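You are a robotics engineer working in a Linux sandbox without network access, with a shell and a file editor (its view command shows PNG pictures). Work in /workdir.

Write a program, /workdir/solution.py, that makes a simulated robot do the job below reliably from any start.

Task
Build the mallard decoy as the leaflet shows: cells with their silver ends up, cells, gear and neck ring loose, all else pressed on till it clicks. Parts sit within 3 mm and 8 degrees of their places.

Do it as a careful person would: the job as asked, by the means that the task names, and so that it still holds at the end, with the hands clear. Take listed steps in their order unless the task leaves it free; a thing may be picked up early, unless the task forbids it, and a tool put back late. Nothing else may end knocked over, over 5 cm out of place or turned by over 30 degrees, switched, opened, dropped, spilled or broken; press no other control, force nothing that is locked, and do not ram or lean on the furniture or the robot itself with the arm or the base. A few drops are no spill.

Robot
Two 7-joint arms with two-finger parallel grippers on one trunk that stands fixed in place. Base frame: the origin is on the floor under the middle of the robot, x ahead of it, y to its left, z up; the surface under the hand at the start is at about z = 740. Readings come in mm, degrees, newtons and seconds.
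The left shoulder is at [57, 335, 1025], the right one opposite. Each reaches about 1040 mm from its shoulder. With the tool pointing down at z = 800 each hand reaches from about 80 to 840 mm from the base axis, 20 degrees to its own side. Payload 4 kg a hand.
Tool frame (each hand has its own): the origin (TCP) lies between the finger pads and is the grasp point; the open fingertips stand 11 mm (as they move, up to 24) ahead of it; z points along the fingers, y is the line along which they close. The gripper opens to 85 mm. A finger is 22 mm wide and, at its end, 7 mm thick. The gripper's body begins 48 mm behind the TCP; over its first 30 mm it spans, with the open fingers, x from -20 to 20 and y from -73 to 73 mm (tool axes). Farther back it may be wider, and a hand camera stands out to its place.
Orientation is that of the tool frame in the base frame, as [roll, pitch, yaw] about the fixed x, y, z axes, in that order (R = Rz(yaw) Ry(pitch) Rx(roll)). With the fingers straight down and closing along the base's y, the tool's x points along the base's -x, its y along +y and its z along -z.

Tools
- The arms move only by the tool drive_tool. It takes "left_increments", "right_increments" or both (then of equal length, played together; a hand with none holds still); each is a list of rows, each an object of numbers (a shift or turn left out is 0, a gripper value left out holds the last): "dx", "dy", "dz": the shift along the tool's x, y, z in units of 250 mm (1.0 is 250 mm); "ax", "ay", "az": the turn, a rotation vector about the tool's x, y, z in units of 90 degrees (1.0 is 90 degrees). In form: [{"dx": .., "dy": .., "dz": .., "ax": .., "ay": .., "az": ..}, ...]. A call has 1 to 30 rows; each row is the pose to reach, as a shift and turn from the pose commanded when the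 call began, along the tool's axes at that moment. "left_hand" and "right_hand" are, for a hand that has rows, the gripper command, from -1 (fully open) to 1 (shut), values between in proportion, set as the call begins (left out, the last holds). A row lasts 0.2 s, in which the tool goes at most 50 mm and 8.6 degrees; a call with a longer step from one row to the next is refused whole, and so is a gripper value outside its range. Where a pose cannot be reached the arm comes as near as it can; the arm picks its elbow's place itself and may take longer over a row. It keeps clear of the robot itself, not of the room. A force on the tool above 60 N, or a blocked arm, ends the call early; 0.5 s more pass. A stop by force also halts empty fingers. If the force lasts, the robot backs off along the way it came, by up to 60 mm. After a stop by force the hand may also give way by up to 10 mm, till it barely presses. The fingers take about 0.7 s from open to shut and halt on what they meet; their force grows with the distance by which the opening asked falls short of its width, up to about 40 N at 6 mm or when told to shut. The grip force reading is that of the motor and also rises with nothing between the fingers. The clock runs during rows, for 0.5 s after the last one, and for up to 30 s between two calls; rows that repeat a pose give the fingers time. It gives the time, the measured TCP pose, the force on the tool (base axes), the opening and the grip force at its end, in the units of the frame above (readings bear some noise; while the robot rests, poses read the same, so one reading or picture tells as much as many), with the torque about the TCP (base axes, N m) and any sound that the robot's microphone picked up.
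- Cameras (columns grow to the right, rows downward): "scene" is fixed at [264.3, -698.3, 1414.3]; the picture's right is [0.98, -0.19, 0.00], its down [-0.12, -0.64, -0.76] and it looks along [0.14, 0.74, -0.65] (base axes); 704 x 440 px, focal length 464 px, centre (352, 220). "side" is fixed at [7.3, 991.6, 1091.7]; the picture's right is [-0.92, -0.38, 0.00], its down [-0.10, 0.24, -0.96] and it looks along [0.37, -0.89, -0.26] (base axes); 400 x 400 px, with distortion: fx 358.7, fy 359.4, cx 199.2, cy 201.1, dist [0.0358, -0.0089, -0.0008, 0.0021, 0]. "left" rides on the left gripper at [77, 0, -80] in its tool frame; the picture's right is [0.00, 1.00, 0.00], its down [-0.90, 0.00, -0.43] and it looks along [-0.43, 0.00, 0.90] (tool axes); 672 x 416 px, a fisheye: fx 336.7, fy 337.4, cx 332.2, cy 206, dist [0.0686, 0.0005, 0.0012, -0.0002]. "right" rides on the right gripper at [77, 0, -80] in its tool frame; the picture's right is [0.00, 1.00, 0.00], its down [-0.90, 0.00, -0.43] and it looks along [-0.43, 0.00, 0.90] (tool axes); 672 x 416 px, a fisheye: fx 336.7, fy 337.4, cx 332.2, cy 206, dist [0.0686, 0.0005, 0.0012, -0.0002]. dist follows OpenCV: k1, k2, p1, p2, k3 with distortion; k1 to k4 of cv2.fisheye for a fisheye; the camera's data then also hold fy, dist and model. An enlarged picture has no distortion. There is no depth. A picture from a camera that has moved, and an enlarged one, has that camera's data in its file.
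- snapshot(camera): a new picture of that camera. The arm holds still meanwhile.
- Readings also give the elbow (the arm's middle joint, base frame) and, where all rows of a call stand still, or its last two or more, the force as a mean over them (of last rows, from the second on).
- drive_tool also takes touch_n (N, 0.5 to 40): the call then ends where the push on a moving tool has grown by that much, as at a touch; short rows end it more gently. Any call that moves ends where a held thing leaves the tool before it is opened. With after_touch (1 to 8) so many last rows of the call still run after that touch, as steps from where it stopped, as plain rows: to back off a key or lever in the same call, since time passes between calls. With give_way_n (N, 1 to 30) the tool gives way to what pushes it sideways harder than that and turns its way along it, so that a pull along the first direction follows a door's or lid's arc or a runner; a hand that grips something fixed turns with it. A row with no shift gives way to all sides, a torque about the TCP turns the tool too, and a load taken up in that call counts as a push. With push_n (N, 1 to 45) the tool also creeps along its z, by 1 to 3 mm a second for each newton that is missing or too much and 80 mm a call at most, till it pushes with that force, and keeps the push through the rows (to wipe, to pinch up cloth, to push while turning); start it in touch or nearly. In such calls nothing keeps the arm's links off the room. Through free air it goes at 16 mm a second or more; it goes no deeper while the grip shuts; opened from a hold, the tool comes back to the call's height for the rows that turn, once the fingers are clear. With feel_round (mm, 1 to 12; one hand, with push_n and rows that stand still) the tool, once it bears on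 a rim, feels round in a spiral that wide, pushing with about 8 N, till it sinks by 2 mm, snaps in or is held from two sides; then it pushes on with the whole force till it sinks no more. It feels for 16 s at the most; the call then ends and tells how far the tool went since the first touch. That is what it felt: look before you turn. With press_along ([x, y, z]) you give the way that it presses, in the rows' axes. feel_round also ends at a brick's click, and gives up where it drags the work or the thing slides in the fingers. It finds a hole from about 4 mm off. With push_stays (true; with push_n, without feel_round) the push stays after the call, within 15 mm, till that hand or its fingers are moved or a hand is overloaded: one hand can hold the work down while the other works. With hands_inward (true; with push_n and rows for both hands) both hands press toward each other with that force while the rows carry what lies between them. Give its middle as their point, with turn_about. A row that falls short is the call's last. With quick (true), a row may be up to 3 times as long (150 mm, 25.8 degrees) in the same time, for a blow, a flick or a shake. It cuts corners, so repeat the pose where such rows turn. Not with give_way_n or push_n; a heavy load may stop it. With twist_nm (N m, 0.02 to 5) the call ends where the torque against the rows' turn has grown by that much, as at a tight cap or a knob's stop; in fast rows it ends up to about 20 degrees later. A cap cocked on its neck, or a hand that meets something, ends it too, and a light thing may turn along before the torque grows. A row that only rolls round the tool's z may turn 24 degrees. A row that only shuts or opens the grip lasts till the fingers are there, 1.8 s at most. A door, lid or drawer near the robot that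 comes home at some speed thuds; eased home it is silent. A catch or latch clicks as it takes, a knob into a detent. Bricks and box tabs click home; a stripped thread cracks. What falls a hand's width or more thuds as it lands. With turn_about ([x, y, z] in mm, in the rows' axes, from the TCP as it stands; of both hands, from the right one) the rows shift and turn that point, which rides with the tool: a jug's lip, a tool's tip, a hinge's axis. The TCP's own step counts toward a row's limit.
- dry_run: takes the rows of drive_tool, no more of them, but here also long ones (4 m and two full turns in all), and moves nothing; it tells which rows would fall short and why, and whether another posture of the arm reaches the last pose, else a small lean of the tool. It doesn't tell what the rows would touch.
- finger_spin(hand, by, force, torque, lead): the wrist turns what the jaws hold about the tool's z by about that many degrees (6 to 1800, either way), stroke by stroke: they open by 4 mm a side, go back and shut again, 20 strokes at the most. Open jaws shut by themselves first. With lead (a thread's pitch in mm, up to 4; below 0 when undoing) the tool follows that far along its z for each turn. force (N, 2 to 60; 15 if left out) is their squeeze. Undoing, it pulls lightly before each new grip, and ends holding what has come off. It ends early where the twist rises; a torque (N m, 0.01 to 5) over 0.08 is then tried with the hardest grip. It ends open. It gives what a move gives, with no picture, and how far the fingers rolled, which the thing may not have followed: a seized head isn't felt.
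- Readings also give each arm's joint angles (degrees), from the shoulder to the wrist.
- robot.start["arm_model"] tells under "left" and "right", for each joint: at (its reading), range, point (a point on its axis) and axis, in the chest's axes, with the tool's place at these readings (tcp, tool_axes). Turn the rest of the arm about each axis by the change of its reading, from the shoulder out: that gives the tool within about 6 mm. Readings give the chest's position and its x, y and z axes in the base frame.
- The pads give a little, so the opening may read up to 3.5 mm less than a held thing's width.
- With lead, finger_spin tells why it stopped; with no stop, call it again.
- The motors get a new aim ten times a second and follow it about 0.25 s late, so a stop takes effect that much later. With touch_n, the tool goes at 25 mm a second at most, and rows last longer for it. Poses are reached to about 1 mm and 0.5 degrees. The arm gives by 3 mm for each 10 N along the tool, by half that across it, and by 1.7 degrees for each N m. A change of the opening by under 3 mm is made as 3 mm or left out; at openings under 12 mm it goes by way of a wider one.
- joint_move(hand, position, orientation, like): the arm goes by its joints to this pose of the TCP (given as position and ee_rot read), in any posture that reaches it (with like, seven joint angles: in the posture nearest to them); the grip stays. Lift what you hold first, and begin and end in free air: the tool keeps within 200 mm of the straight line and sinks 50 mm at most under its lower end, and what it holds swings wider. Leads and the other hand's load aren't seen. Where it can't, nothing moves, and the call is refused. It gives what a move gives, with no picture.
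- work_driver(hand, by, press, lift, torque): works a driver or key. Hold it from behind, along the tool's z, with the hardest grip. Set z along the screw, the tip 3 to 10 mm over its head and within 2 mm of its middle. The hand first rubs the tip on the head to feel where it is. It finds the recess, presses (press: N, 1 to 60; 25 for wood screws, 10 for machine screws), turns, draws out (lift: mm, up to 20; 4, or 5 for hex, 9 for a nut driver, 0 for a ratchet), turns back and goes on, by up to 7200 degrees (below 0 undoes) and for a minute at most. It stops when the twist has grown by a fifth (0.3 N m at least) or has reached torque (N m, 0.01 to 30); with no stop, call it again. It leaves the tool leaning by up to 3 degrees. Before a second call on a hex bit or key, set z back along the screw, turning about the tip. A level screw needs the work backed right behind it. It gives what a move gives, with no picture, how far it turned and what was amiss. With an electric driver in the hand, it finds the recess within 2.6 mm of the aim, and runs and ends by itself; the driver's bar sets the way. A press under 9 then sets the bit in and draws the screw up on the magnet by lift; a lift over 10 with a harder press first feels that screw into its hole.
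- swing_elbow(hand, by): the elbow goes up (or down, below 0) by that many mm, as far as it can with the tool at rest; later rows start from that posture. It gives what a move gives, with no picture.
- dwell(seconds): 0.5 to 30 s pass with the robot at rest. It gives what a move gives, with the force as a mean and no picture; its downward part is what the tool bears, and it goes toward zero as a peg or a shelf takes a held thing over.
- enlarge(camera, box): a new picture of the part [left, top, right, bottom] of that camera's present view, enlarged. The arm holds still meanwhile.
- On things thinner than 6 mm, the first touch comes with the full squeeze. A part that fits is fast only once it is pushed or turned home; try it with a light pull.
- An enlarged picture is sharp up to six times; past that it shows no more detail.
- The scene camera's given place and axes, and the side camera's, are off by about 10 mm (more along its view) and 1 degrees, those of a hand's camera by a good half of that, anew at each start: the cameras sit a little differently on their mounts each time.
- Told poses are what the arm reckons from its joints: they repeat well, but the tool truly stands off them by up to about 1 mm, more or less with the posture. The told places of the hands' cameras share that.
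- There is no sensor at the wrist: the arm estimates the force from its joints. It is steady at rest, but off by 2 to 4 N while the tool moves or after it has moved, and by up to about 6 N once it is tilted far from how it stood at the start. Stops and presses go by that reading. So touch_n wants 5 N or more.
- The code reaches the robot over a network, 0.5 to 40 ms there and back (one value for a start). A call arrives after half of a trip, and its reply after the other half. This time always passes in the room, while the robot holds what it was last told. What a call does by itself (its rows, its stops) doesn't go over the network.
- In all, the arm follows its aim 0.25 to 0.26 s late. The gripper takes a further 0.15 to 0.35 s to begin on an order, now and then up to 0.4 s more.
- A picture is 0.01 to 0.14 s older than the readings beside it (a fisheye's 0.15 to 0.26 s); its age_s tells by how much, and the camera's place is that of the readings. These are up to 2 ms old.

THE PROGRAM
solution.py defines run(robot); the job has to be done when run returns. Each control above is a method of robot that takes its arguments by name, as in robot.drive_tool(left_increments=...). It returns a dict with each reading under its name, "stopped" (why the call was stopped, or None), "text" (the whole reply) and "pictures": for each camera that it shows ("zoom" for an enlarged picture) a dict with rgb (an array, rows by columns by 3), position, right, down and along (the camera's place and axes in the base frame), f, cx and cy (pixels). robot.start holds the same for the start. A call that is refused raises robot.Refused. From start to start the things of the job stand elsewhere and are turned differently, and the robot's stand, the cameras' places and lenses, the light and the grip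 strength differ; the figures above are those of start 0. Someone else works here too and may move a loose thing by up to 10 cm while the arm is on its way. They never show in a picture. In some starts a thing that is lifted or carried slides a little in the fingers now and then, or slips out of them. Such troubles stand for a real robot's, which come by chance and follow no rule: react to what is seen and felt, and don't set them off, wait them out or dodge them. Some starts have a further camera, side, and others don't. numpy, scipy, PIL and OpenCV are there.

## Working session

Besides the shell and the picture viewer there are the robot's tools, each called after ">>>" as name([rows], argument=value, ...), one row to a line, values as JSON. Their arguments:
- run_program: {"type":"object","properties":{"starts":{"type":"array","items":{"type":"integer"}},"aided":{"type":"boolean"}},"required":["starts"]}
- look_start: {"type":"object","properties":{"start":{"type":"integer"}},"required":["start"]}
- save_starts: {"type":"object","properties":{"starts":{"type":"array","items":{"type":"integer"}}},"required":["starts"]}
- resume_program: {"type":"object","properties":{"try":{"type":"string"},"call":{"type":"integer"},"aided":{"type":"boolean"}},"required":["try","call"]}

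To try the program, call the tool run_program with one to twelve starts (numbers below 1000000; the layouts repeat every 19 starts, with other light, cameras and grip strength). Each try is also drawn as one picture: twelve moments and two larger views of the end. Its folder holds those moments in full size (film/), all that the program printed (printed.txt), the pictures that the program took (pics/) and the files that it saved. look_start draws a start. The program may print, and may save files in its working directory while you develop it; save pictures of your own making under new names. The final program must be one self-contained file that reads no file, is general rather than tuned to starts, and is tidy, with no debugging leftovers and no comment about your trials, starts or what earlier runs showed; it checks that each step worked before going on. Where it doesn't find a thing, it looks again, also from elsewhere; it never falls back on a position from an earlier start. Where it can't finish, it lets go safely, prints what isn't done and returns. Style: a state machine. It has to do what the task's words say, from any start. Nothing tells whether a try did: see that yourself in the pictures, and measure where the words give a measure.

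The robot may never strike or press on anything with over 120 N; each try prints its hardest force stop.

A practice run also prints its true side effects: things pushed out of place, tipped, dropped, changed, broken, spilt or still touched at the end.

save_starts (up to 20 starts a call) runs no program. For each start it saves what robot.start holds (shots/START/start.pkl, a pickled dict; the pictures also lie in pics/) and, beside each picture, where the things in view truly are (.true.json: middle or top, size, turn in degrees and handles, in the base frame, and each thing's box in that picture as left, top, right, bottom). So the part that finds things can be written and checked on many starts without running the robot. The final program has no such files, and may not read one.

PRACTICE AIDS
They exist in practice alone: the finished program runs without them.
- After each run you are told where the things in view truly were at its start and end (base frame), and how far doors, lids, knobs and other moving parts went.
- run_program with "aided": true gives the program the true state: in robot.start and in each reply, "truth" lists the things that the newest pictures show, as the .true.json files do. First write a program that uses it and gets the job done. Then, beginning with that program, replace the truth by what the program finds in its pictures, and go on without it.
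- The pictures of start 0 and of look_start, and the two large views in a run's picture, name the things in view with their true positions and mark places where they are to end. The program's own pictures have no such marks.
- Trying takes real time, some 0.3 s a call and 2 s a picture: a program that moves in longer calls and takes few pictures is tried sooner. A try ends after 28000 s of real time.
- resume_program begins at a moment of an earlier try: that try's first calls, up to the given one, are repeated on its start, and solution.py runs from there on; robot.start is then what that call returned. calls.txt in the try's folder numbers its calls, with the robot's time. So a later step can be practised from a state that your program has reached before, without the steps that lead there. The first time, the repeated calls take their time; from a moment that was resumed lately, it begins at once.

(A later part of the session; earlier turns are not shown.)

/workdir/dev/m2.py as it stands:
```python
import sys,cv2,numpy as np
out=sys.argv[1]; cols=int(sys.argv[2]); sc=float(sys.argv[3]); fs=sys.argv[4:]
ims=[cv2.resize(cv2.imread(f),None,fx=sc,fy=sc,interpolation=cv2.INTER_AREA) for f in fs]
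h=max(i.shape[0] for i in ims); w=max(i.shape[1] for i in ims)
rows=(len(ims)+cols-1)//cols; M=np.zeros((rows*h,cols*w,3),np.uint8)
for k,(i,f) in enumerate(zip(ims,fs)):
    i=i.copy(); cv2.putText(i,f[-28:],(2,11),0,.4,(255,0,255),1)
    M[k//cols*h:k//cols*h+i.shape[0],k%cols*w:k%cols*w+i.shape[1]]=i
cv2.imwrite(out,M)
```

>>> run_program(starts=[0,1,2,4,6,11], aided=true)

```text
start 0: the program ran to its end; ended at 60 s after 36 calls; force stops 0; side effects: none; picture: runs/010_start0/film.png
truly, at the start (base frame, mm): decoy hull middle [456.0, 99.0, 802.0], turned -98.0 degrees; orange cell middle [290.0, 281.0, 765.0], turned 25.0 degrees; orange cell middle [426.0, 352.0, 765.0], turned -170.0 degrees; orange cell middle [238.0, 240.0, 765.0], turned 133.0 degrees; orange cell middle [289.0, 225.0, 765.0], turned 78.0 degrees; red drive gear middle [589.0, 341.0, 744.0], turned -112.0 degrees; white neck ring middle [377.0, -227.0, 744.0], turned -9.0 degrees; yellow cell lid middle [382.0, 555.0, 746.0], turned 18.0 degrees; wing motor middle [452.0, 305.0, 753.0], turned 31.0 degrees; blue receiver middle [379.0, 314.0, 748.0], turned -114.0 degrees; decoy back middle [548.0, 487.0, 776.0], turned 121.0 degrees; green drake head middle [373.0, -125.0, 757.0], turned -33.0 degrees; decoy tail middle [287.0, -326.0, 755.0], turned -164.0 degrees; left decoy wing middle [280.0, 42.0, 750.0], turned 17.0 degrees; right decoy wing middle [501.0, -246.0, 750.0], turned -87.0 degrees; drilled block middle [285.0, 390.0, 751.0], turned -90.0 degrees
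truly, at the end (base frame, mm): decoy hull middle [456.0, 99.0, 802.0], turned -98.0 degrees; orange cell middle [290.0, 281.0, 765.0], turned 25.0 degrees; orange cell middle [426.0, 352.0, 765.0], turned -170.0 degrees; orange cell middle [238.0, 240.0, 765.0], turned 133.0 degrees; orange cell middle [289.0, 225.0, 765.0], turned 78.0 degrees; red drive gear middle [589.0, 341.0, 744.0], turned -112.0 degrees; white neck ring middle [377.0, -227.0, 744.0], turned -9.0 degrees; yellow cell lid middle [382.0, 555.0, 746.0], turned 18.0 degrees; wing motor middle [452.0, 305.0, 753.0], turned 31.0 degrees; blue receiver middle [379.0, 314.0, 748.0], turned -114.0 degrees; decoy back middle [548.0, 487.0, 776.0], turned 121.0 degrees; green drake head middle [373.0, -125.0, 757.0], turned -33.0 degrees; decoy tail middle [287.0, -326.0, 755.0], turned -164.0 degrees; left decoy wing middle [280.0, 42.0, 750.0], turned 17.0 degrees; right decoy wing middle [501.0, -246.0, 750.0], turned -87.0 degrees; drilled block middle [285.0, 390.0, 751.0], turned -90.0 degrees
s0 True 6.0 [ 364.94  300.   1174.64] [-0.19 -0.6   0.29  0.23  0.1  -0.27] [  9.81 -19.21   0.   103.4    4.46  70.69 -10.35] [-34.3 -22.  -23.3 102.8 -13.6  72.4  11.6] None
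s1 True 2.8 [ 624.94  300.   1174.64] [-0.65 -0.4  -0.37 -0.2   0.   -0.  ] [ 3.94 16.49  0.   68.82  1.82 69.25 -4.19] [-16.3  18.9 -30.6  68.3  14.8  70.3 -12.6] None
c0 lean 0 True 3.0 [ 414.08  123.42 1035.12] [ 0.31 -0.96  0.65 -0.13  0.1  -0.21] [ 30.22   2.97   0.   108.59   0.01  50.43   0.  ] [-10.8   5.6 -43.9 107.6   5.7  50.3  -5.2] None
c1 lean 0 True 3.1 [ 480.42  140.92 1035.12] [ 0.15 -0.57 -0.35 -0.09  0.1   0.26] [ 12.76  24.7    0.    79.6  -17.34  81.66 110.9 ] [-20.3  37.  -60.8  77.9  13.8  80.8  84. ] None
c2 lean 0 True 5.9 [ 431.58   57.08 1035.12] [ 0.37 -0.06 -0.07  0.07 -0.1  -0.21] [  47.68   24.7     0.     79.6    17.34   81.67 -110.88] [  41.5   25.2   -9.3   79.2   20.9   82.9 -114.1] None
park True 3.1 [ 380.  500. 1090.] [-0.1  0.1 -0.5  0.   0.2 -0. ] [-28.02   6.98   0.    90.88   0.    82.14  28.03] [-61.4   9.7 -39.6  90.    6.2  82.3  21.4] None
real 25.485982656478882
s0 True 35.0 [ 364.94 -300.   1174.64] [ 0.43 -0.4  -0.3  -0.03  0.    0.27] [ 10.01 -19.21  -0.   103.38   4.55  70.73 -10.55] [-24.1 -20.6 -18.5 102.8  -9.2  71.4   6. ] None
s1 True 2.1 [ 624.94 -300.   1174.64] [ 0.18 -0.4   0.46  0.09 -0.3  -0.18] [ 4.01 16.49  0.   68.8   1.85 69.28 -4.27] [-11.1  18.3 -22.7  67.8  11.4  70.3 -10.3] None
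c0 lean 0 True 3.6 [ 423.11   63.34 1035.12] [ 0.83  0.48 -0.44 -0.03  0.1   0.11] [47.31 19.35 -0.   87.72  0.   54.94  0.01] [ 21.8  23.6 -37.3  86.7  19.5  57.  -15.5] None
c1 lean 0 True 3.7 [ 491.66   66.11 1035.12] [ 0.02  0.17  0.24  0.07 -0.3   0.11] [ 33.45  43.05  -0.    47.45 -17.49  93.77 103.37] [ 15.4  52.3 -58.3  46.   25.   95.1  81.9] None
c2 lean 0 True 6.3 [ 420.34  131.89 1035.12] [ 0.21  0.38 -0.12 -0.03  0.1   0.11] [  61.17   43.05   -0.     47.45   17.49   93.77 -103.35] [  56.8   43.6  -11.2   47.3   25.    95.1 -107.1] None
park True 4.8 [ 380. -500. 1090.] [ 0.3  0.  -0.4 -0.1 -0.1  0.1] [-27.94   6.93   0.    90.92   0.    82.16  27.94] [-37.9   7.4 -11.4  90.5   1.6  82.3  26.2] None
real 27.23592233657837

start 1: the program ran to its end; ended at 59 s after 36 calls; force stops 0; side effects: none; picture: runs/010_start1/film.png
truly, at the start (base frame, mm): decoy hull middle [350.0, -63.0, 802.0], turned -42.0 degrees; orange cell middle [455.0, 210.0, 765.0], turned -69.0 degrees; orange cell middle [503.0, 198.0, 765.0], turned 118.0 degrees; orange cell middle [421.0, 196.0, 765.0], turned -28.0 degrees; orange cell middle [353.0, 300.0, 765.0], turned 120.0 degrees; red drive gear middle [605.0, -32.0, 744.0], turned 123.0 degrees; white neck ring middle [430.0, -492.0, 744.0], turned 46.0 degrees; yellow cell lid middle [274.0, 447.0, 746.0], turned 76.0 degrees; wing motor middle [384.0, 375.0, 753.0], turned -123.0 degrees; blue receiver middle [356.0, 159.0, 748.0], turned -161.0 degrees; decoy back middle [499.0, 343.0, 776.0], turned 76.0 degrees; green drake head middle [601.0, -156.0, 757.0], turned 82.0 degrees; decoy tail middle [338.0, -550.0, 755.0], turned 11.0 degrees; left decoy wing middle [415.0, -329.0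, 750.0], turned 173.0 degrees; right decoy wing middle [580.0, -390.0, 750.0], turned 22.0 degrees; leaflet middle [782.0, -26.0, 873.0], turned -91.0 degrees
truly, at the end (base frame, mm): decoy hull middle [350.0, -63.0, 802.0], turned -42.0 degrees; orange cell middle [455.0, 210.0, 765.0], turned -69.0 degrees; orange cell middle [503.0, 198.0, 765.0], turned 118.0 degrees; orange cell middle [421.0, 196.0, 765.0], turned -28.0 degrees; orange cell middle [353.0, 300.0, 765.0], turned 120.0 degrees; red drive gear middle [605.0, -32.0, 744.0], turned 123.0 degrees; white neck ring middle [430.0, -492.0, 744.0], turned 46.0 degrees; yellow cell lid middle [274.0, 447.0, 746.0], turned 76.0 degrees; wing motor middle [384.0, 375.0, 753.0], turned -123.0 degrees; blue receiver middle [356.0, 159.0, 748.0], turned -161.0 degrees; decoy back middle [499.0, 343.0, 776.0], turned 76.0 degrees; green drake head middle [601.0, -156.0, 757.0], turned 82.0 degrees; decoy tail middle [338.0, -550.0, 755.0], turned 11.0 degrees; left decoy wing middle [415.0, -329.0, 750.0], turned 173.0 degrees; right decoy wing middle [580.0, -390.0, 750.0], turned 22.0 degrees; drilled block middle [285.0, 240.0, 751.0], turned -90.0 degrees
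s0 True 6.0 [ 364.94  300.   1174.64] [-0.45  0.5   0.39 -0.03  0.1  -0.36] [  9.88 -19.2    0.   103.36   4.5   70.73 -10.45] [  6.2 -19.3  -1.9 103.5   3.   70.4  -8.9] None
s1 True 2.1 [ 624.94  300.   1174.64] [ 0.21 -0.1  -0.07  0.03 -0.1  -0.27] [ 3.96 16.51  0.   68.76  1.83 69.29 -4.25] [ 4.4 16.6  1.  68.6  1.3 69.5 -3.9] None
c0 lean 0 True 3.0 [ 321.19  -23.97 1035.12] [ 0.38  0.69 -0.28  0.26  0.    0.13] [ 53.57   6.95   0.   104.1    0.01  50.96  -0.03] [ 34.1   8.1 -22.4 103.5   5.2  51.1  -4.8] None
c1 lean 0 True 3.0 [ 389.03  -34.19 1035.12] [ 0.64 -0.15  0.13 -0.17 -0.2   0.22] [ 37.12  28.63  -0.    73.21 -17.35  83.7  109.18] [ 16.6  33.4 -37.4  72.1   1.8  81.7  94.1] None
c2 lean 0 True 6.0 [ 310.97  -91.81 1035.12] [-0.09  0.55 -0.53 -0.19  0.   -0.35] [  70.01   28.63    0.     73.21   17.34   83.71 -109.23] [  76.1   28.5   10.4   73.6   12.7   82.5 -105.6] None
park True 4.6 [ 380.  500. 1090.] [-0.1  0.8  0.4 -0.1  0.   0. ] [-27.99   6.97   0.    90.86   0.01  82.17  27.96] [-8.5  6.8 22.6 91.6 -2.7 82.2 31.3] None
real 28.86127543449402
s0 True 36.0 [ 364.94 -300.   1174.64] [-0.55  0.6   0.12  0.14  0.2  -0.09] [  9.95 -19.25   0.   103.4    4.51  70.74 -10.46] [ 58.6 -24.5  25.4 104.3  24.6  76.5 -34.4] None
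s1 True 2.2 [ 624.94 -300.   1174.64] [ 0.13  0.3   0.33 -0.2   0.1   0.  ] [ 3.99 16.45  0.   68.86  1.83 69.26 -4.22] [ 34.4  19.1  46.8  70.2 -17.9  71.    9.7] None
c0 lean 0 True 2.6 [ 314.33  -95.88 1035.12] [-0.66 -0.26 -0.4  -0.13  0.2  -0.22] [ 42.67  -5.89   0.   117.11  -0.01  50.79   0.03] [ 68.2  -7.3  22.6 118.    4.9  50.7  -4.9] None
c1 lean 0 True 3.0 [ 382.88  -98.67 1035.12] [-0.14 -0.14  0.29 -0.03  0.1  -0.22] [ 22.57  16.7    0.    91.51 -17.21  78.67 114.55] [ 42.1  17.3  26.6  92.4 -24.1  81.4 122.5] None
c2 lean 0 True 6.3 [ 317.12  -27.33 1035.12] [-0.04  1.19  0.85 -0.35  0.2   0.16] [  62.76   16.7    -0.     91.51   17.21   78.67 -114.49] [106.5  25.3  64.8  93.   -4.7  76.4 -90.2] None
park True 4.0 [ 380. -500. 1090.] [ 0.5  0.2 -0.2  0.1  0.1  0.2] [-27.99   6.91  -0.    90.94  -0.    82.16  28.01] [20.6  9.3 58.4 92.2 -8.1 82.9 38.3] None
real 26.924602508544922

start 2: the program ran to its end; ended at 59 s after 36 calls; force stops 0; side effects: none; picture: runs/010_start2/film.png
truly, at the start (base frame, mm): decoy hull middle [619.0, -184.0, 802.0], turned 179.0 degrees; orange cell middle [612.0, 32.0, 765.0], turned 51.0 degrees; orange cell middle [525.0, 194.0, 765.0], turned 136.0 degrees; orange cell middle [633.0, -60.0, 765.0], turned 106.0 degrees; orange cell middle [546.0, 107.0, 765.0], turned -71.0 degrees; red drive gear middle [448.0, 404.0, 744.0], turned -113.0 degrees; white neck ring middle [534.0, -37.0, 744.0], turned 96.0 degrees; yellow cell lid middle [579.0, 432.0, 746.0], turned -50.0 degrees; wing motor middle [500.0, 278.0, 753.0], turned -104.0 degrees; blue receiver middle [479.0, 50.0, 748.0], turned 47.0 degrees; decoy back middle [665.0, 206.0, 776.0], turned 68.0 degrees; green drake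 head middle [456.0, -394.0, 757.0], turned 122.0 degrees; decoy tail middle [625.0, -559.0, 755.0], turned -33.0 degrees; left decoy wing middle [601.0, -372.0, 750.0], turned 178.0 degrees; right decoy wing middle [849.0, -298.0, 750.0], turned 40.0 degrees; drilled block middle [435.0, 190.0, 751.0], turned -90.0 degrees
truly, at the end (base frame, mm): decoy hull middle [619.0, -184.0, 802.0], turned 179.0 degrees; orange cell middle [612.0, 32.0, 765.0], turned 51.0 degrees; orange cell middle [525.0, 194.0, 765.0], turned 136.0 degrees; orange cell middle [633.0, -60.0, 765.0], turned 106.0 degrees; orange cell middle [546.0, 107.0, 765.0], turned -71.0 degrees; red drive gear middle [448.0, 404.0, 744.0], turned -113.0 degrees; white neck ring middle [534.0, -37.0, 744.0], turned 96.0 degrees; yellow cell lid middle [579.0, 432.0, 746.0], turned -50.0 degrees; wing motor middle [500.0, 278.0, 753.0], turned -104.0 degrees; blue receiver middle [479.0, 50.0, 748.0], turned 47.0 degrees; decoy back middle [665.0, 206.0, 776.0], turned 68.0 degrees; green drake head middle [456.0, -394.0, 757.0], turned 122.0 degrees; decoy tail middle [625.0, -559.0, 755.0], turned -33.0 degrees; left decoy wing middle [601.0, -372.0, 750.0], turned 178.0 degrees; right decoy wing middle [849.0, -298.0, 750.0], turned 40.0 degrees
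s0 True 5.8 [ 364.94  300.   1174.64] [ 0.02  0.1  -0.61 -0.24 -0.1   0.09] [  9.88 -19.19   0.   103.41   4.49  70.67 -10.45] [ 14.9 -19.3   3.3 103.3   6.2  71.1 -12.1] None
s1 True 2.1 [ 624.94  300.   1174.64] [ 0.3   0.1   0.19  0.1  -0.2   0.  ] [ 3.96 16.51  0.   68.81  1.83 69.25 -4.25] [ 9.4 16.6  8.2 68.7 -1.4 69.7 -1.9] None
c0 lean 0 True 3.1 [ 583.28 -151.17 1035.12] [ 0.08 -0.06 -0.37  0.09 -0.   -0.27] [42.59 45.69 -0.   42.37  0.   73.94 -0.03] [41.  45.8 -4.2 42.2  3.5 74.  -1.6] None
c1 lean 20 True 3.2 [ 593.91  -95.05 1041.14] [ 0.39  0.33  0.05 -0.06 -0.14  0.13] [ 28.63  42.43  -0.    50.81 -23.3   73.07 111.29] [ 16.3  45.8 -32.4  49.9   2.9  71.   98.9] None
c2 lean 20 True 6.3 [ 528.25 -166.48 1041.14] [ 0.99 -0.03 -0.42  0.11  0.01 -0.25] [  56.54   42.43    0.     50.81   23.29   73.07 -111.35] [  65.7   43.    23.1   51.4    5.4   71.1 -102.6] None
park True 5.1 [ 380.  500. 1090.] [ 0.2 -0.1 -0.5 -0.1  0.3  0. ] [-27.98   6.98   0.    90.9    0.    82.13  27.95] [-10.7   6.6  20.2  91.5  -2.5  82.1  31.2] None
real 28.007548570632935
s0 True 36.7 [ 364.94 -300.   1174.64] [-0.33  0.2  -0.33 -0.14  0.3   0.09] [  9.94 -19.22  -0.   103.42   4.52  70.69 -10.47] [ 46.6 -22.3  19.8 104.1  19.4  74.1 -28.3] None
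s1 True 2.7 [ 624.94 -300.   1174.64] [-0.53  0.1  -1.31 -0.2   0.2   0.  ] [ 3.99 16.48 -0.   68.85  1.84 69.23 -4.23] [ 27.2  17.4  34.6  69.9 -12.   70.    5.5] None
c0 lean 0 True 2.4 [ 572.07 -196.27 1035.12] [ 0.19  0.41  0.19 -0.11 -0.    0.05] [14.65 18.52  0.   88.95  0.01 54.52  0.01] [ 35.1  19.4  28.8  89.7 -13.2  55.6  11.2] None
c1 lean 0 True 3.0 [ 631.27 -230.93 1035.12] [-0.77  0.01 -0.54 -0.11 -0.    0.05] [  0.64  41.93  -0.    49.62 -17.48  92.81 103.83] [  1.9  41.8   3.8  49.7 -20.   93.2 105.3] None
c2 lean 0 True 6.1 [ 606.73 -137.07 1035.12] [ 0.62 -0.44 -0.09  0.05  0.1   0.14] [  28.66   41.93    0.     49.62   17.47   92.82 -103.8 ] [ 48.2  47.3  53.1  50.9 -18.1  93.  -83.9] None
park True 3.1 [ 380. -500. 1090.] [-0.7  0.2  0.  -0.   0.1  0.3] [-27.98   6.94  -0.    90.94   0.    82.11  28.  ] [-8.2  6.6 23.1 91.7 -2.6 82.1 31.2] None
real 25.381038904190063

start 4: the program ran to its end; ended at 58 s after 36 calls; force stops 0; side effects: none; picture: runs/010_start4/film.png
truly, at the start (base frame, mm): decoy hull middle [563.0, 171.0, 802.0], turned -3.0 degrees; orange cell middle [318.0, 380.0, 765.0], turned 45.0 degrees; orange cell middle [645.0, 289.0, 765.0], turned 3.0 degrees; orange cell middle [481.0, 519.0, 765.0], turned 60.0 degrees; orange cell middle [464.0, 449.0, 765.0], turned -111.0 degrees; red drive gear middle [447.0, 368.0, 744.0], turned -98.0 degrees; white neck ring middle [348.0, -17.0, 744.0], turned 94.0 degrees; yellow cell lid middle [365.0, 537.0, 746.0], turned -42.0 degrees; wing motor middle [440.0, 582.0, 753.0], turned 111.0 degrees; blue receiver middle [623.0, 516.0, 748.0], turned -119.0 degrees; decoy back middle [627.0, 396.0, 776.0], turned 173.0 degrees; green drake head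 middle [418.0, -326.0, 757.0], turned 126.0 degrees; decoy tail middle [413.0, -179.0, 755.0], turned 1.0 degrees; left decoy wing middle [472.0, -52.0, 750.0], turned -164.0 degrees; right decoy wing middle [651.0, -237.0, 750.0], turned -14.0 degrees; drilled block middle [385.0, 390.0, 751.0], turned -90.0 degrees
truly, at the end (base frame, mm): decoy hull middle [563.0, 171.0, 802.0], turned -3.0 degrees; orange cell middle [318.0, 380.0, 765.0], turned 45.0 degrees; orange cell middle [645.0, 289.0, 765.0], turned 3.0 degrees; orange cell middle [481.0, 519.0, 765.0], turned 60.0 degrees; orange cell middle [464.0, 449.0, 765.0], turned -111.0 degrees; red drive gear middle [447.0, 368.0, 744.0], turned -98.0 degrees; white neck ring middle [348.0, -17.0, 744.0], turned 94.0 degrees; yellow cell lid middle [365.0, 537.0, 746.0], turned -42.0 degrees; wing motor middle [440.0, 582.0, 753.0], turned 111.0 degrees; blue receiver middle [623.0, 516.0, 748.0], turned -119.0 degrees; decoy back middle [627.0, 396.0, 776.0], turned 173.0 degrees; green drake head middle [418.0, -326.0, 757.0], turned 126.0 degrees; decoy tail middle [413.0, -179.0, 755.0], turned 1.0 degrees; left decoy wing middle [472.0, -52.0, 750.0], turned -164.0 degrees; right decoy wing middle [651.0, -237.0, 750.0], turned -14.0 degrees; drilled block middle [385.0, 390.0, 751.0], turned -90.0 degrees
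s0 True 6.0 [ 364.94  300.   1174.64] [-0.5   0.3   0.03  0.09  0.   -0.18] [  9.87 -19.17   0.   103.34   4.48  70.71 -10.42] [ 22.7 -19.7   7.3 103.6   9.5  71.4 -16.5] None
s1 True 2.3 [ 624.94  300.   1174.64] [ 0.31  0.4   0.64  0.1  -0.3   0.  ] [ 3.96 16.54  0.   68.72  1.82 69.3  -4.23] [14.  16.7 15.  68.8 -4.1 69.7 -0.1] None
c0 lean 0 True 1.6 [ 516.74  185.61 1035.12] [-0.45  0.96  0.19 -0.02  0.2   0.07] [17.53 12.07 -0.   97.77 -0.   52.16 -0.01] [23.  11.8  6.8 98.3 -2.1 51.8  2.1] None
c1 lean 0 True 3.0 [ 577.61  217.26 1035.12] [ 0.69 -0.29 -0.17  0.08  0.2   0.07] [  2.25  34.09   0.    63.89 -17.37  87.06 106.93] [ -3.7  34.7 -11.3  63.6 -11.4  86.  102.9] None
c2 lean 0 True 6.2 [ 548.39  124.74 1035.12] [-0.31 -0.17 -0.39  0.21 -0.1  -0.02] [  32.8    34.09   -0.     63.89   17.37   87.05 -106.96] [ 51.8  37.   38.5  64.6  -4.1  85.7 -91.3] None
park True 3.0 [ 380.  500. 1090.] [-0.2  0.5  0.  -0.2  0.1 -0.1] [-27.97   6.99  -0.    90.83  -0.    82.17  27.96] [-39.9   7.5 -13.5  90.6   1.5  82.2  26.2] None
real 26.34940481185913
s0 True 33.3 [ 364.94 -300.   1174.64] [-0.1  -0.1   0.11  0.01  0.2   0.18] [  9.94 -19.22   0.   103.38   4.51  70.73 -10.45] [ 20.1 -19.7   6.  103.8   8.5  71.  -15.2] None
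s1 True 2.1 [ 624.94 -300.   1174.64] [-0.1   0.5   0.34 -0.04 -0.2   0.09] [ 3.99 16.48 -0.   68.81  1.83 69.28 -4.21] [12.6 16.5 13.1 69.  -3.5 69.5 -0.5] None
c0 lean 0 True 3.0 [ 528.63  136.76 1035.12] [ 0.01 -0.33  0.44  0.04  0.    0.18] [44.89 36.96 -0.   58.78 -0.01 66.27  0.03] [44.2 37.1 -1.2 58.7  0.8 66.2 -0.5] None
c1 lean 10 True 3.1 [ 570.8   110.3  1036.64] [-0.76  0.21 -0.17 -0.1   0.27  0.07] [ 31.83  50.71   0.    32.84 -19.77  90.86 103.4 ] [ 25.1  52.7 -25.7  32.2   1.1  89.6  96.7] None
c2 lean 10 True 6.1 [ 502.33  179.03 1036.64] [ 0.61  0.04  0.66 -0.02 -0.2   0.1 ] [  57.95   50.71   -0.     32.84   19.78   90.84 -103.34] [ 62.1  50.6  16.3  33.5   6.4  89.6 -98.8] None
park True 5.2 [ 380. -500. 1090.] [ 0.   0.1  0.3 -0.   0.1  0. ] [-27.97   6.94  -0.    90.9   -0.    82.17  28.  ] [-17.1   6.7  12.8  91.4  -1.5  82.   30. ] None
real 27.149643182754517

start 6: the program ran to its end; ended at 59 s after 36 calls; force stops 0; side effects: none; picture: runs/010_start6/film.png
truly, at the start (base frame, mm): decoy hull middle [722.0, -16.0, 802.0], turned -86.0 degrees; orange cell middle [665.0, 166.0, 765.0], turned 120.0 degrees; orange cell middle [558.0, 212.0, 765.0], turned 167.0 degrees; orange cell middle [606.0, 251.0, 765.0], turned 149.0 degrees; orange cell middle [465.0, 57.0, 765.0], turned 87.0 degrees; red drive gear middle [427.0, 252.0, 744.0], turned -3.0 degrees; white neck ring middle [537.0, -79.0, 744.0], turned -16.0 degrees; yellow cell lid middle [574.0, 339.0, 746.0], turned 49.0 degrees; wing motor middle [517.0, 86.0, 753.0], turned -3.0 degrees; blue receiver middle [418.0, 353.0, 748.0], turned 77.0 degrees; decoy back middle [740.0, 295.0, 776.0], turned -49.0 degrees; green drake head middle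 [683.0, -514.0, 757.0], turned -105.0 degrees; decoy tail middle [521.0, -323.0, 755.0], turned 89.0 degrees; left decoy wing middle [613.0, -284.0, 750.0], turned 172.0 degrees; right decoy wing middle [898.0, -331.0, 750.0], turned 94.0 degrees; drilled block middle [485.0, 240.0, 751.0], turned -90.0 degrees
truly, at the end (base frame, mm): decoy hull middle [722.0, -16.0, 802.0], turned -86.0 degrees; orange cell middle [665.0, 166.0, 765.0], turned 120.0 degrees; orange cell middle [558.0, 212.0, 765.0], turned 167.0 degrees; orange cell middle [606.0, 251.0, 765.0], turned 149.0 degrees; orange cell middle [465.0, 57.0, 765.0], turned 87.0 degrees; red drive gear middle [427.0, 252.0, 744.0], turned -3.0 degrees; white neck ring middle [537.0, -79.0, 744.0], turned -16.0 degrees; yellow cell lid middle [574.0, 339.0, 746.0], turned 49.0 degrees; wing motor middle [517.0, 86.0, 753.0], turned -3.0 degrees; blue receiver middle [418.0, 353.0, 748.0], turned 77.0 degrees; decoy back middle [740.0, 295.0, 776.0], turned -49.0 degrees; green drake head middle [683.0, -514.0, 757.0], turned -105.0 degrees; decoy tail middle [521.0, -323.0, 755.0], turned 89.0 degrees; left decoy wing middle [613.0, -284.0, 750.0], turned 172.0 degrees; right decoy wing middle [898.0, -331.0, 750.0], turned 94.0 degrees; drilled block middle [485.0, 240.0, 751.0], turned -90.0 degrees
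s0 True 5.9 [ 364.94  300.   1174.64] [-0.06 -0.1  -0.43  0.3   0.1  -0.  ] [  9.95 -19.22  -0.   103.38   4.52  70.74 -10.5 ] [-27.4 -21.1 -20.3 102.8 -10.4  71.7   7.8] None
s1 True 2.7 [ 624.94  300.   1174.64] [ 0.07 -0.1  -0.47  0.06 -0.1   0.09] [ 3.99 16.48  0.   68.8   1.84 69.28 -4.26] [-12.8  18.4 -25.3  68.   12.7  70.3 -11.2] None
c0 lean 0 True 2.2 [ 679.01    6.48 1035.12] [ 0.27 -0.06 -0.62  0.23 -0.1  -0.1 ] [27.6  43.28  0.   47.    0.   71.72 -0.01] [ 17.7  45.8 -27.4  46.   22.5  73.8 -10.1] None
c1 lean 20 True 3.8 [ 674.76   63.44 1041.14] [-0.22 -0.64  0.56  0.18  0.11  0.22] [ 13.35  40.36   0.    54.67 -23.59  71.54 112.34] [ -7.3  50.  -56.5  53.4  23.3  71.   88.6] None
c2 lean 20 True 6.0 [ 629.81  -22.53 1041.14] [ 0.5   0.17 -0.28 -0.17 -0.09  0.  ] [  41.85   40.36    0.     54.67   23.59   71.54 -112.36] [  41.    40.3   -1.5   54.8   24.7   71.5 -112.8] None
park True 3.7 [ 380.  500. 1090.] [-0.1  0.6 -0.2  0.1  0.4 -0.1] [-27.97   6.94   0.    90.9    0.    82.16  27.96] [-53.3   8.3 -29.4  90.5   4.   81.8  23.5] None
real 26.239051580429077
s0 True 35.2 [ 364.94 -300.   1174.64] [-0.11  0.   -0.34 -0.1   0.   -0.  ] [  9.88 -19.22   0.   103.37   4.49  70.73 -10.42] [-34.4 -22.1 -23.3 102.8 -13.8  72.5  12. ] None
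s1 True 2.7 [ 624.94 -300.   1174.64] [-0.2   0.8  -0.38  0.1   0.1  -0.  ] [ 3.96 16.48 -0.   68.8   1.82 69.28 -4.22] [-17.6  19.2 -32.9  68.2  16.1  70.4 -13.5] None
c0 lean 0 True 2.3 [ 678.17  -36.79 1035.12] [-0.96  0.32 -0.29  0.05 -0.2   0.16] [25.37 40.71 -0.   51.87 -0.   69.42  0.01] [ 12.2  44.4 -33.3  50.9  26.4  72.5 -12.8] None
c1 lean 20 True 3.8 [ 671.7   -93.54 1041.14] [-0.07  0.5   0.22 -0.19 -0.02  0.11] [ 10.77  38.11  -0.    58.83 -23.93  69.93 113.51] [-13.   50.2 -62.7  57.6  28.   70.3  85. ] None
c2 lean 20 True 5.9 [ 630.13   -5.88 1041.14] [ 0.6  -0.46 -0.25  0.12  0.06  0.11] [  39.98   38.11   -0.     58.83   23.93   69.93 -113.5 ] [  37.2   38.3   -5.6   58.7   28.    70.7 -115.6] None
park True 3.7 [ 380. -500. 1090.] [ 0.1 -0.6 -0.1 -0.   0.1  0.2] [-28.     6.95   0.    90.88  -0.    82.17  28.01] [-58.3   9.3 -35.8  90.    5.5  82.3  21.9] None
real 25.41076111793518

start 11: the program ran to its end; ended at 61 s after 38 calls; force stops 0; side effects: none; picture: runs/010_start11/film.png
truly, at the start (base frame, mm): decoy hull middle [564.0, 41.0, 802.0], turned -89.0 degrees; orange cell middle [386.0, 80.0, 765.0], turned 83.0 degrees; orange cell middle [427.0, 562.0, 765.0], turned 25.0 degrees; orange cell middle [438.0, 333.0, 765.0], turned 4.0 degrees; orange cell middle [367.0, 503.0, 765.0], turned 175.0 degrees; red drive gear middle [563.0, 274.0, 744.0], turned 148.0 degrees; white neck ring middle [630.0, -185.0, 744.0], turned -147.0 degrees; yellow cell lid middle [570.0, 597.0, 746.0], turned 93.0 degrees; wing motor middle [419.0, 252.0, 753.0], turned 45.0 degrees; blue receiver middle [423.0, 187.0, 748.0], turned -112.0 degrees; decoy back middle [634.0, 415.0, 776.0], turned 19.0 degrees;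 green drake head middle [384.0, -215.0, 757.0], turned 171.0 degrees; decoy tail middle [378.0, -374.0, 755.0], turned -130.0 degrees; left decoy wing middle [369.0, -53.0, 750.0], turned 51.0 degrees; right decoy wing middle [716.0, 85.0, 750.0], turned -9.0 degrees; drilled block middle [385.0, 390.0, 751.0], turned -90.0 degrees
truly, at the end (base frame, mm): decoy hull middle [564.0, 41.0, 802.0], turned -89.0 degrees; orange cell middle [386.0, 80.0, 765.0], turned 83.0 degrees; orange cell middle [427.0, 562.0, 765.0], turned 25.0 degrees; orange cell middle [438.0, 333.0, 765.0], turned 4.0 degrees; orange cell middle [367.0, 503.0, 765.0], turned 175.0 degrees; red drive gear middle [563.0, 274.0, 744.0], turned 148.0 degrees; white neck ring middle [630.0, -185.0, 744.0], turned -147.0 degrees; yellow cell lid middle [570.0, 597.0, 746.0], turned 93.0 degrees; wing motor middle [419.0, 252.0, 753.0], turned 45.0 degrees; blue receiver middle [423.0, 187.0, 748.0], turned -112.0 degrees; decoy back middle [634.0, 415.0, 776.0], turned 19.0 degrees; green drake head middle [384.0, -215.0, 757.0], turned 171.0 degrees; decoy tail middle [378.0, -374.0, 755.0], turned -130.0 degrees; left decoy wing middle [369.0, -53.0, 750.0], turned 51.0 degrees; right decoy wing middle [716.0, 85.0, 750.0], turned -9.0 degrees; drilled block middle [385.0, 390.0, 751.0], turned -90.0 degrees
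s0 True 6.3 [ 364.94  300.   1174.64] [0.04 0.3  0.29 0.06 0.2  0.09] [  9.94 -19.19   0.   103.44   4.51  70.64 -10.51] [-25.4 -20.9 -19.1 103.   -9.8  71.3   7.1] None
s1 True 2.7 [ 624.94  300.   1174.64] [ 0.01 -0.4  -1.28 -0.    0.2  -0.  ] [ 3.99 16.51  0.   68.84  1.83 69.21 -4.27] [-12.1  17.9 -24.   68.4  12.   69.8 -10.8] None
c0 lean 0 True 2.8 [ 521.92   65.13 1035.12] [ 0.36 -0.96 -0.7  -0.09 -0.2  -0.03] [29.83 18.99  0.   88.31 -0.01 54.7  -0.02] [  6.3  22.6 -33.8  87.1  17.1  56.8 -13.5] None
c1 lean 0 True 3.1 [ 588.13   83.08 1035.12] [-0.44  0.02 -0.54 -0.05 -0.    0.16] [ 15.9   42.54  -0.    48.48 -17.48  93.29 103.56] [ -2.1  51.1 -55.3  46.9  22.1  94.2  83.4] None
c2 lean 0 False 6.7 [ 539.87   -1.08 1035.12] [  8.13   0.55 -11.01   0.77  -1.82  10.66] [  43.76   42.54    0.     48.48   17.49   93.28 -103.6 ] [ 38.6  43.5 -10.2  44.4  22.6  97.8 -94. ] None
park True 5.5 [ 380.  500. 1090.] [-0.3 -0.3  0.1 -0.1  0.   0. ] [-27.94   6.97   0.    90.93  -0.01  82.09  27.92] [-28.4   7.   -0.1  90.9  -0.1  82.2  28.3] None
real 28.614535808563232
s0 True 37.9 [ 364.94 -300.   1174.64] [-0.28  0.2  -0.2   0.21  0.    0.18] [  9.87 -19.22  -0.   103.45   4.49  70.67 -10.39] [-16.3 -20.  -14.1 103.   -6.2  70.9   2.6] None
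s1 True 2.2 [ 624.94 -300.   1174.64] [-0.27  0.1   0.7   0.24 -0.   -0.09] [ 3.96 16.48 -0.   68.87  1.83 69.22 -4.19] [ -7.5  17.4 -16.8  68.5   8.5  69.5  -8.5] None
c0 lean 0 True 2.5 [ 524.93   12.25 1035.12] [-0.55 -0.33 -0.05 -0.02  0.2   0.05] [36.35 24.86 -0.   79.38  0.01 57.76  0.03] [ 18.9  27.5 -28.1  78.9  16.9  59.  -12.5] None
c1 lean 0 True 3.1 [ 592.75    1.93 1035.12] [-0.08  0.22  0.42  0.08  0.   -0.24] [ 23.38  51.87   0.    29.98 -17.91 101.73  99.88] [ 13.9  56.6 -46.2  28.6  19.7 101.9  88.1] None
c2 lean 0 True 6.3 [ 535.25   80.07 1035.12] [-0.47  0.64  0.19 -0.22  0.2   0.05] [ 49.32  51.87  -0.    29.98  17.9  101.75 -99.82] [  46.9   52.6  -10.2   29.2   26.1  103.2 -102.2] None
park True 4.0 [ 380. -500. 1090.] [-0.5  0.5  0.4 -0.   0.1  0.1] [-28.     6.96   0.    90.94   0.01  82.1   28.03] [-43.    7.6 -17.   90.6   2.2  82.1  25.7] None
real 26.12038826942444
```

```bash
cd /workdir
python3 -c "
import pickle; d=pickle.load(open('shots/11/start.pkl','rb')); print(d['right_position'],d['left_position'])"
python3 dev/m2.py view/a.png 5 0.56 runs/010_start{0,2,11}/left_{s0,s1,c0}.png runs/010_start6/right_{s0,s1,c0,c1,c2}.png runs/010_start{1,4,2}/right_{s0,s1}.png
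```

```text
[438.2, -137.9, 1051.5] [413.1, 202.2, 1115.6]
```

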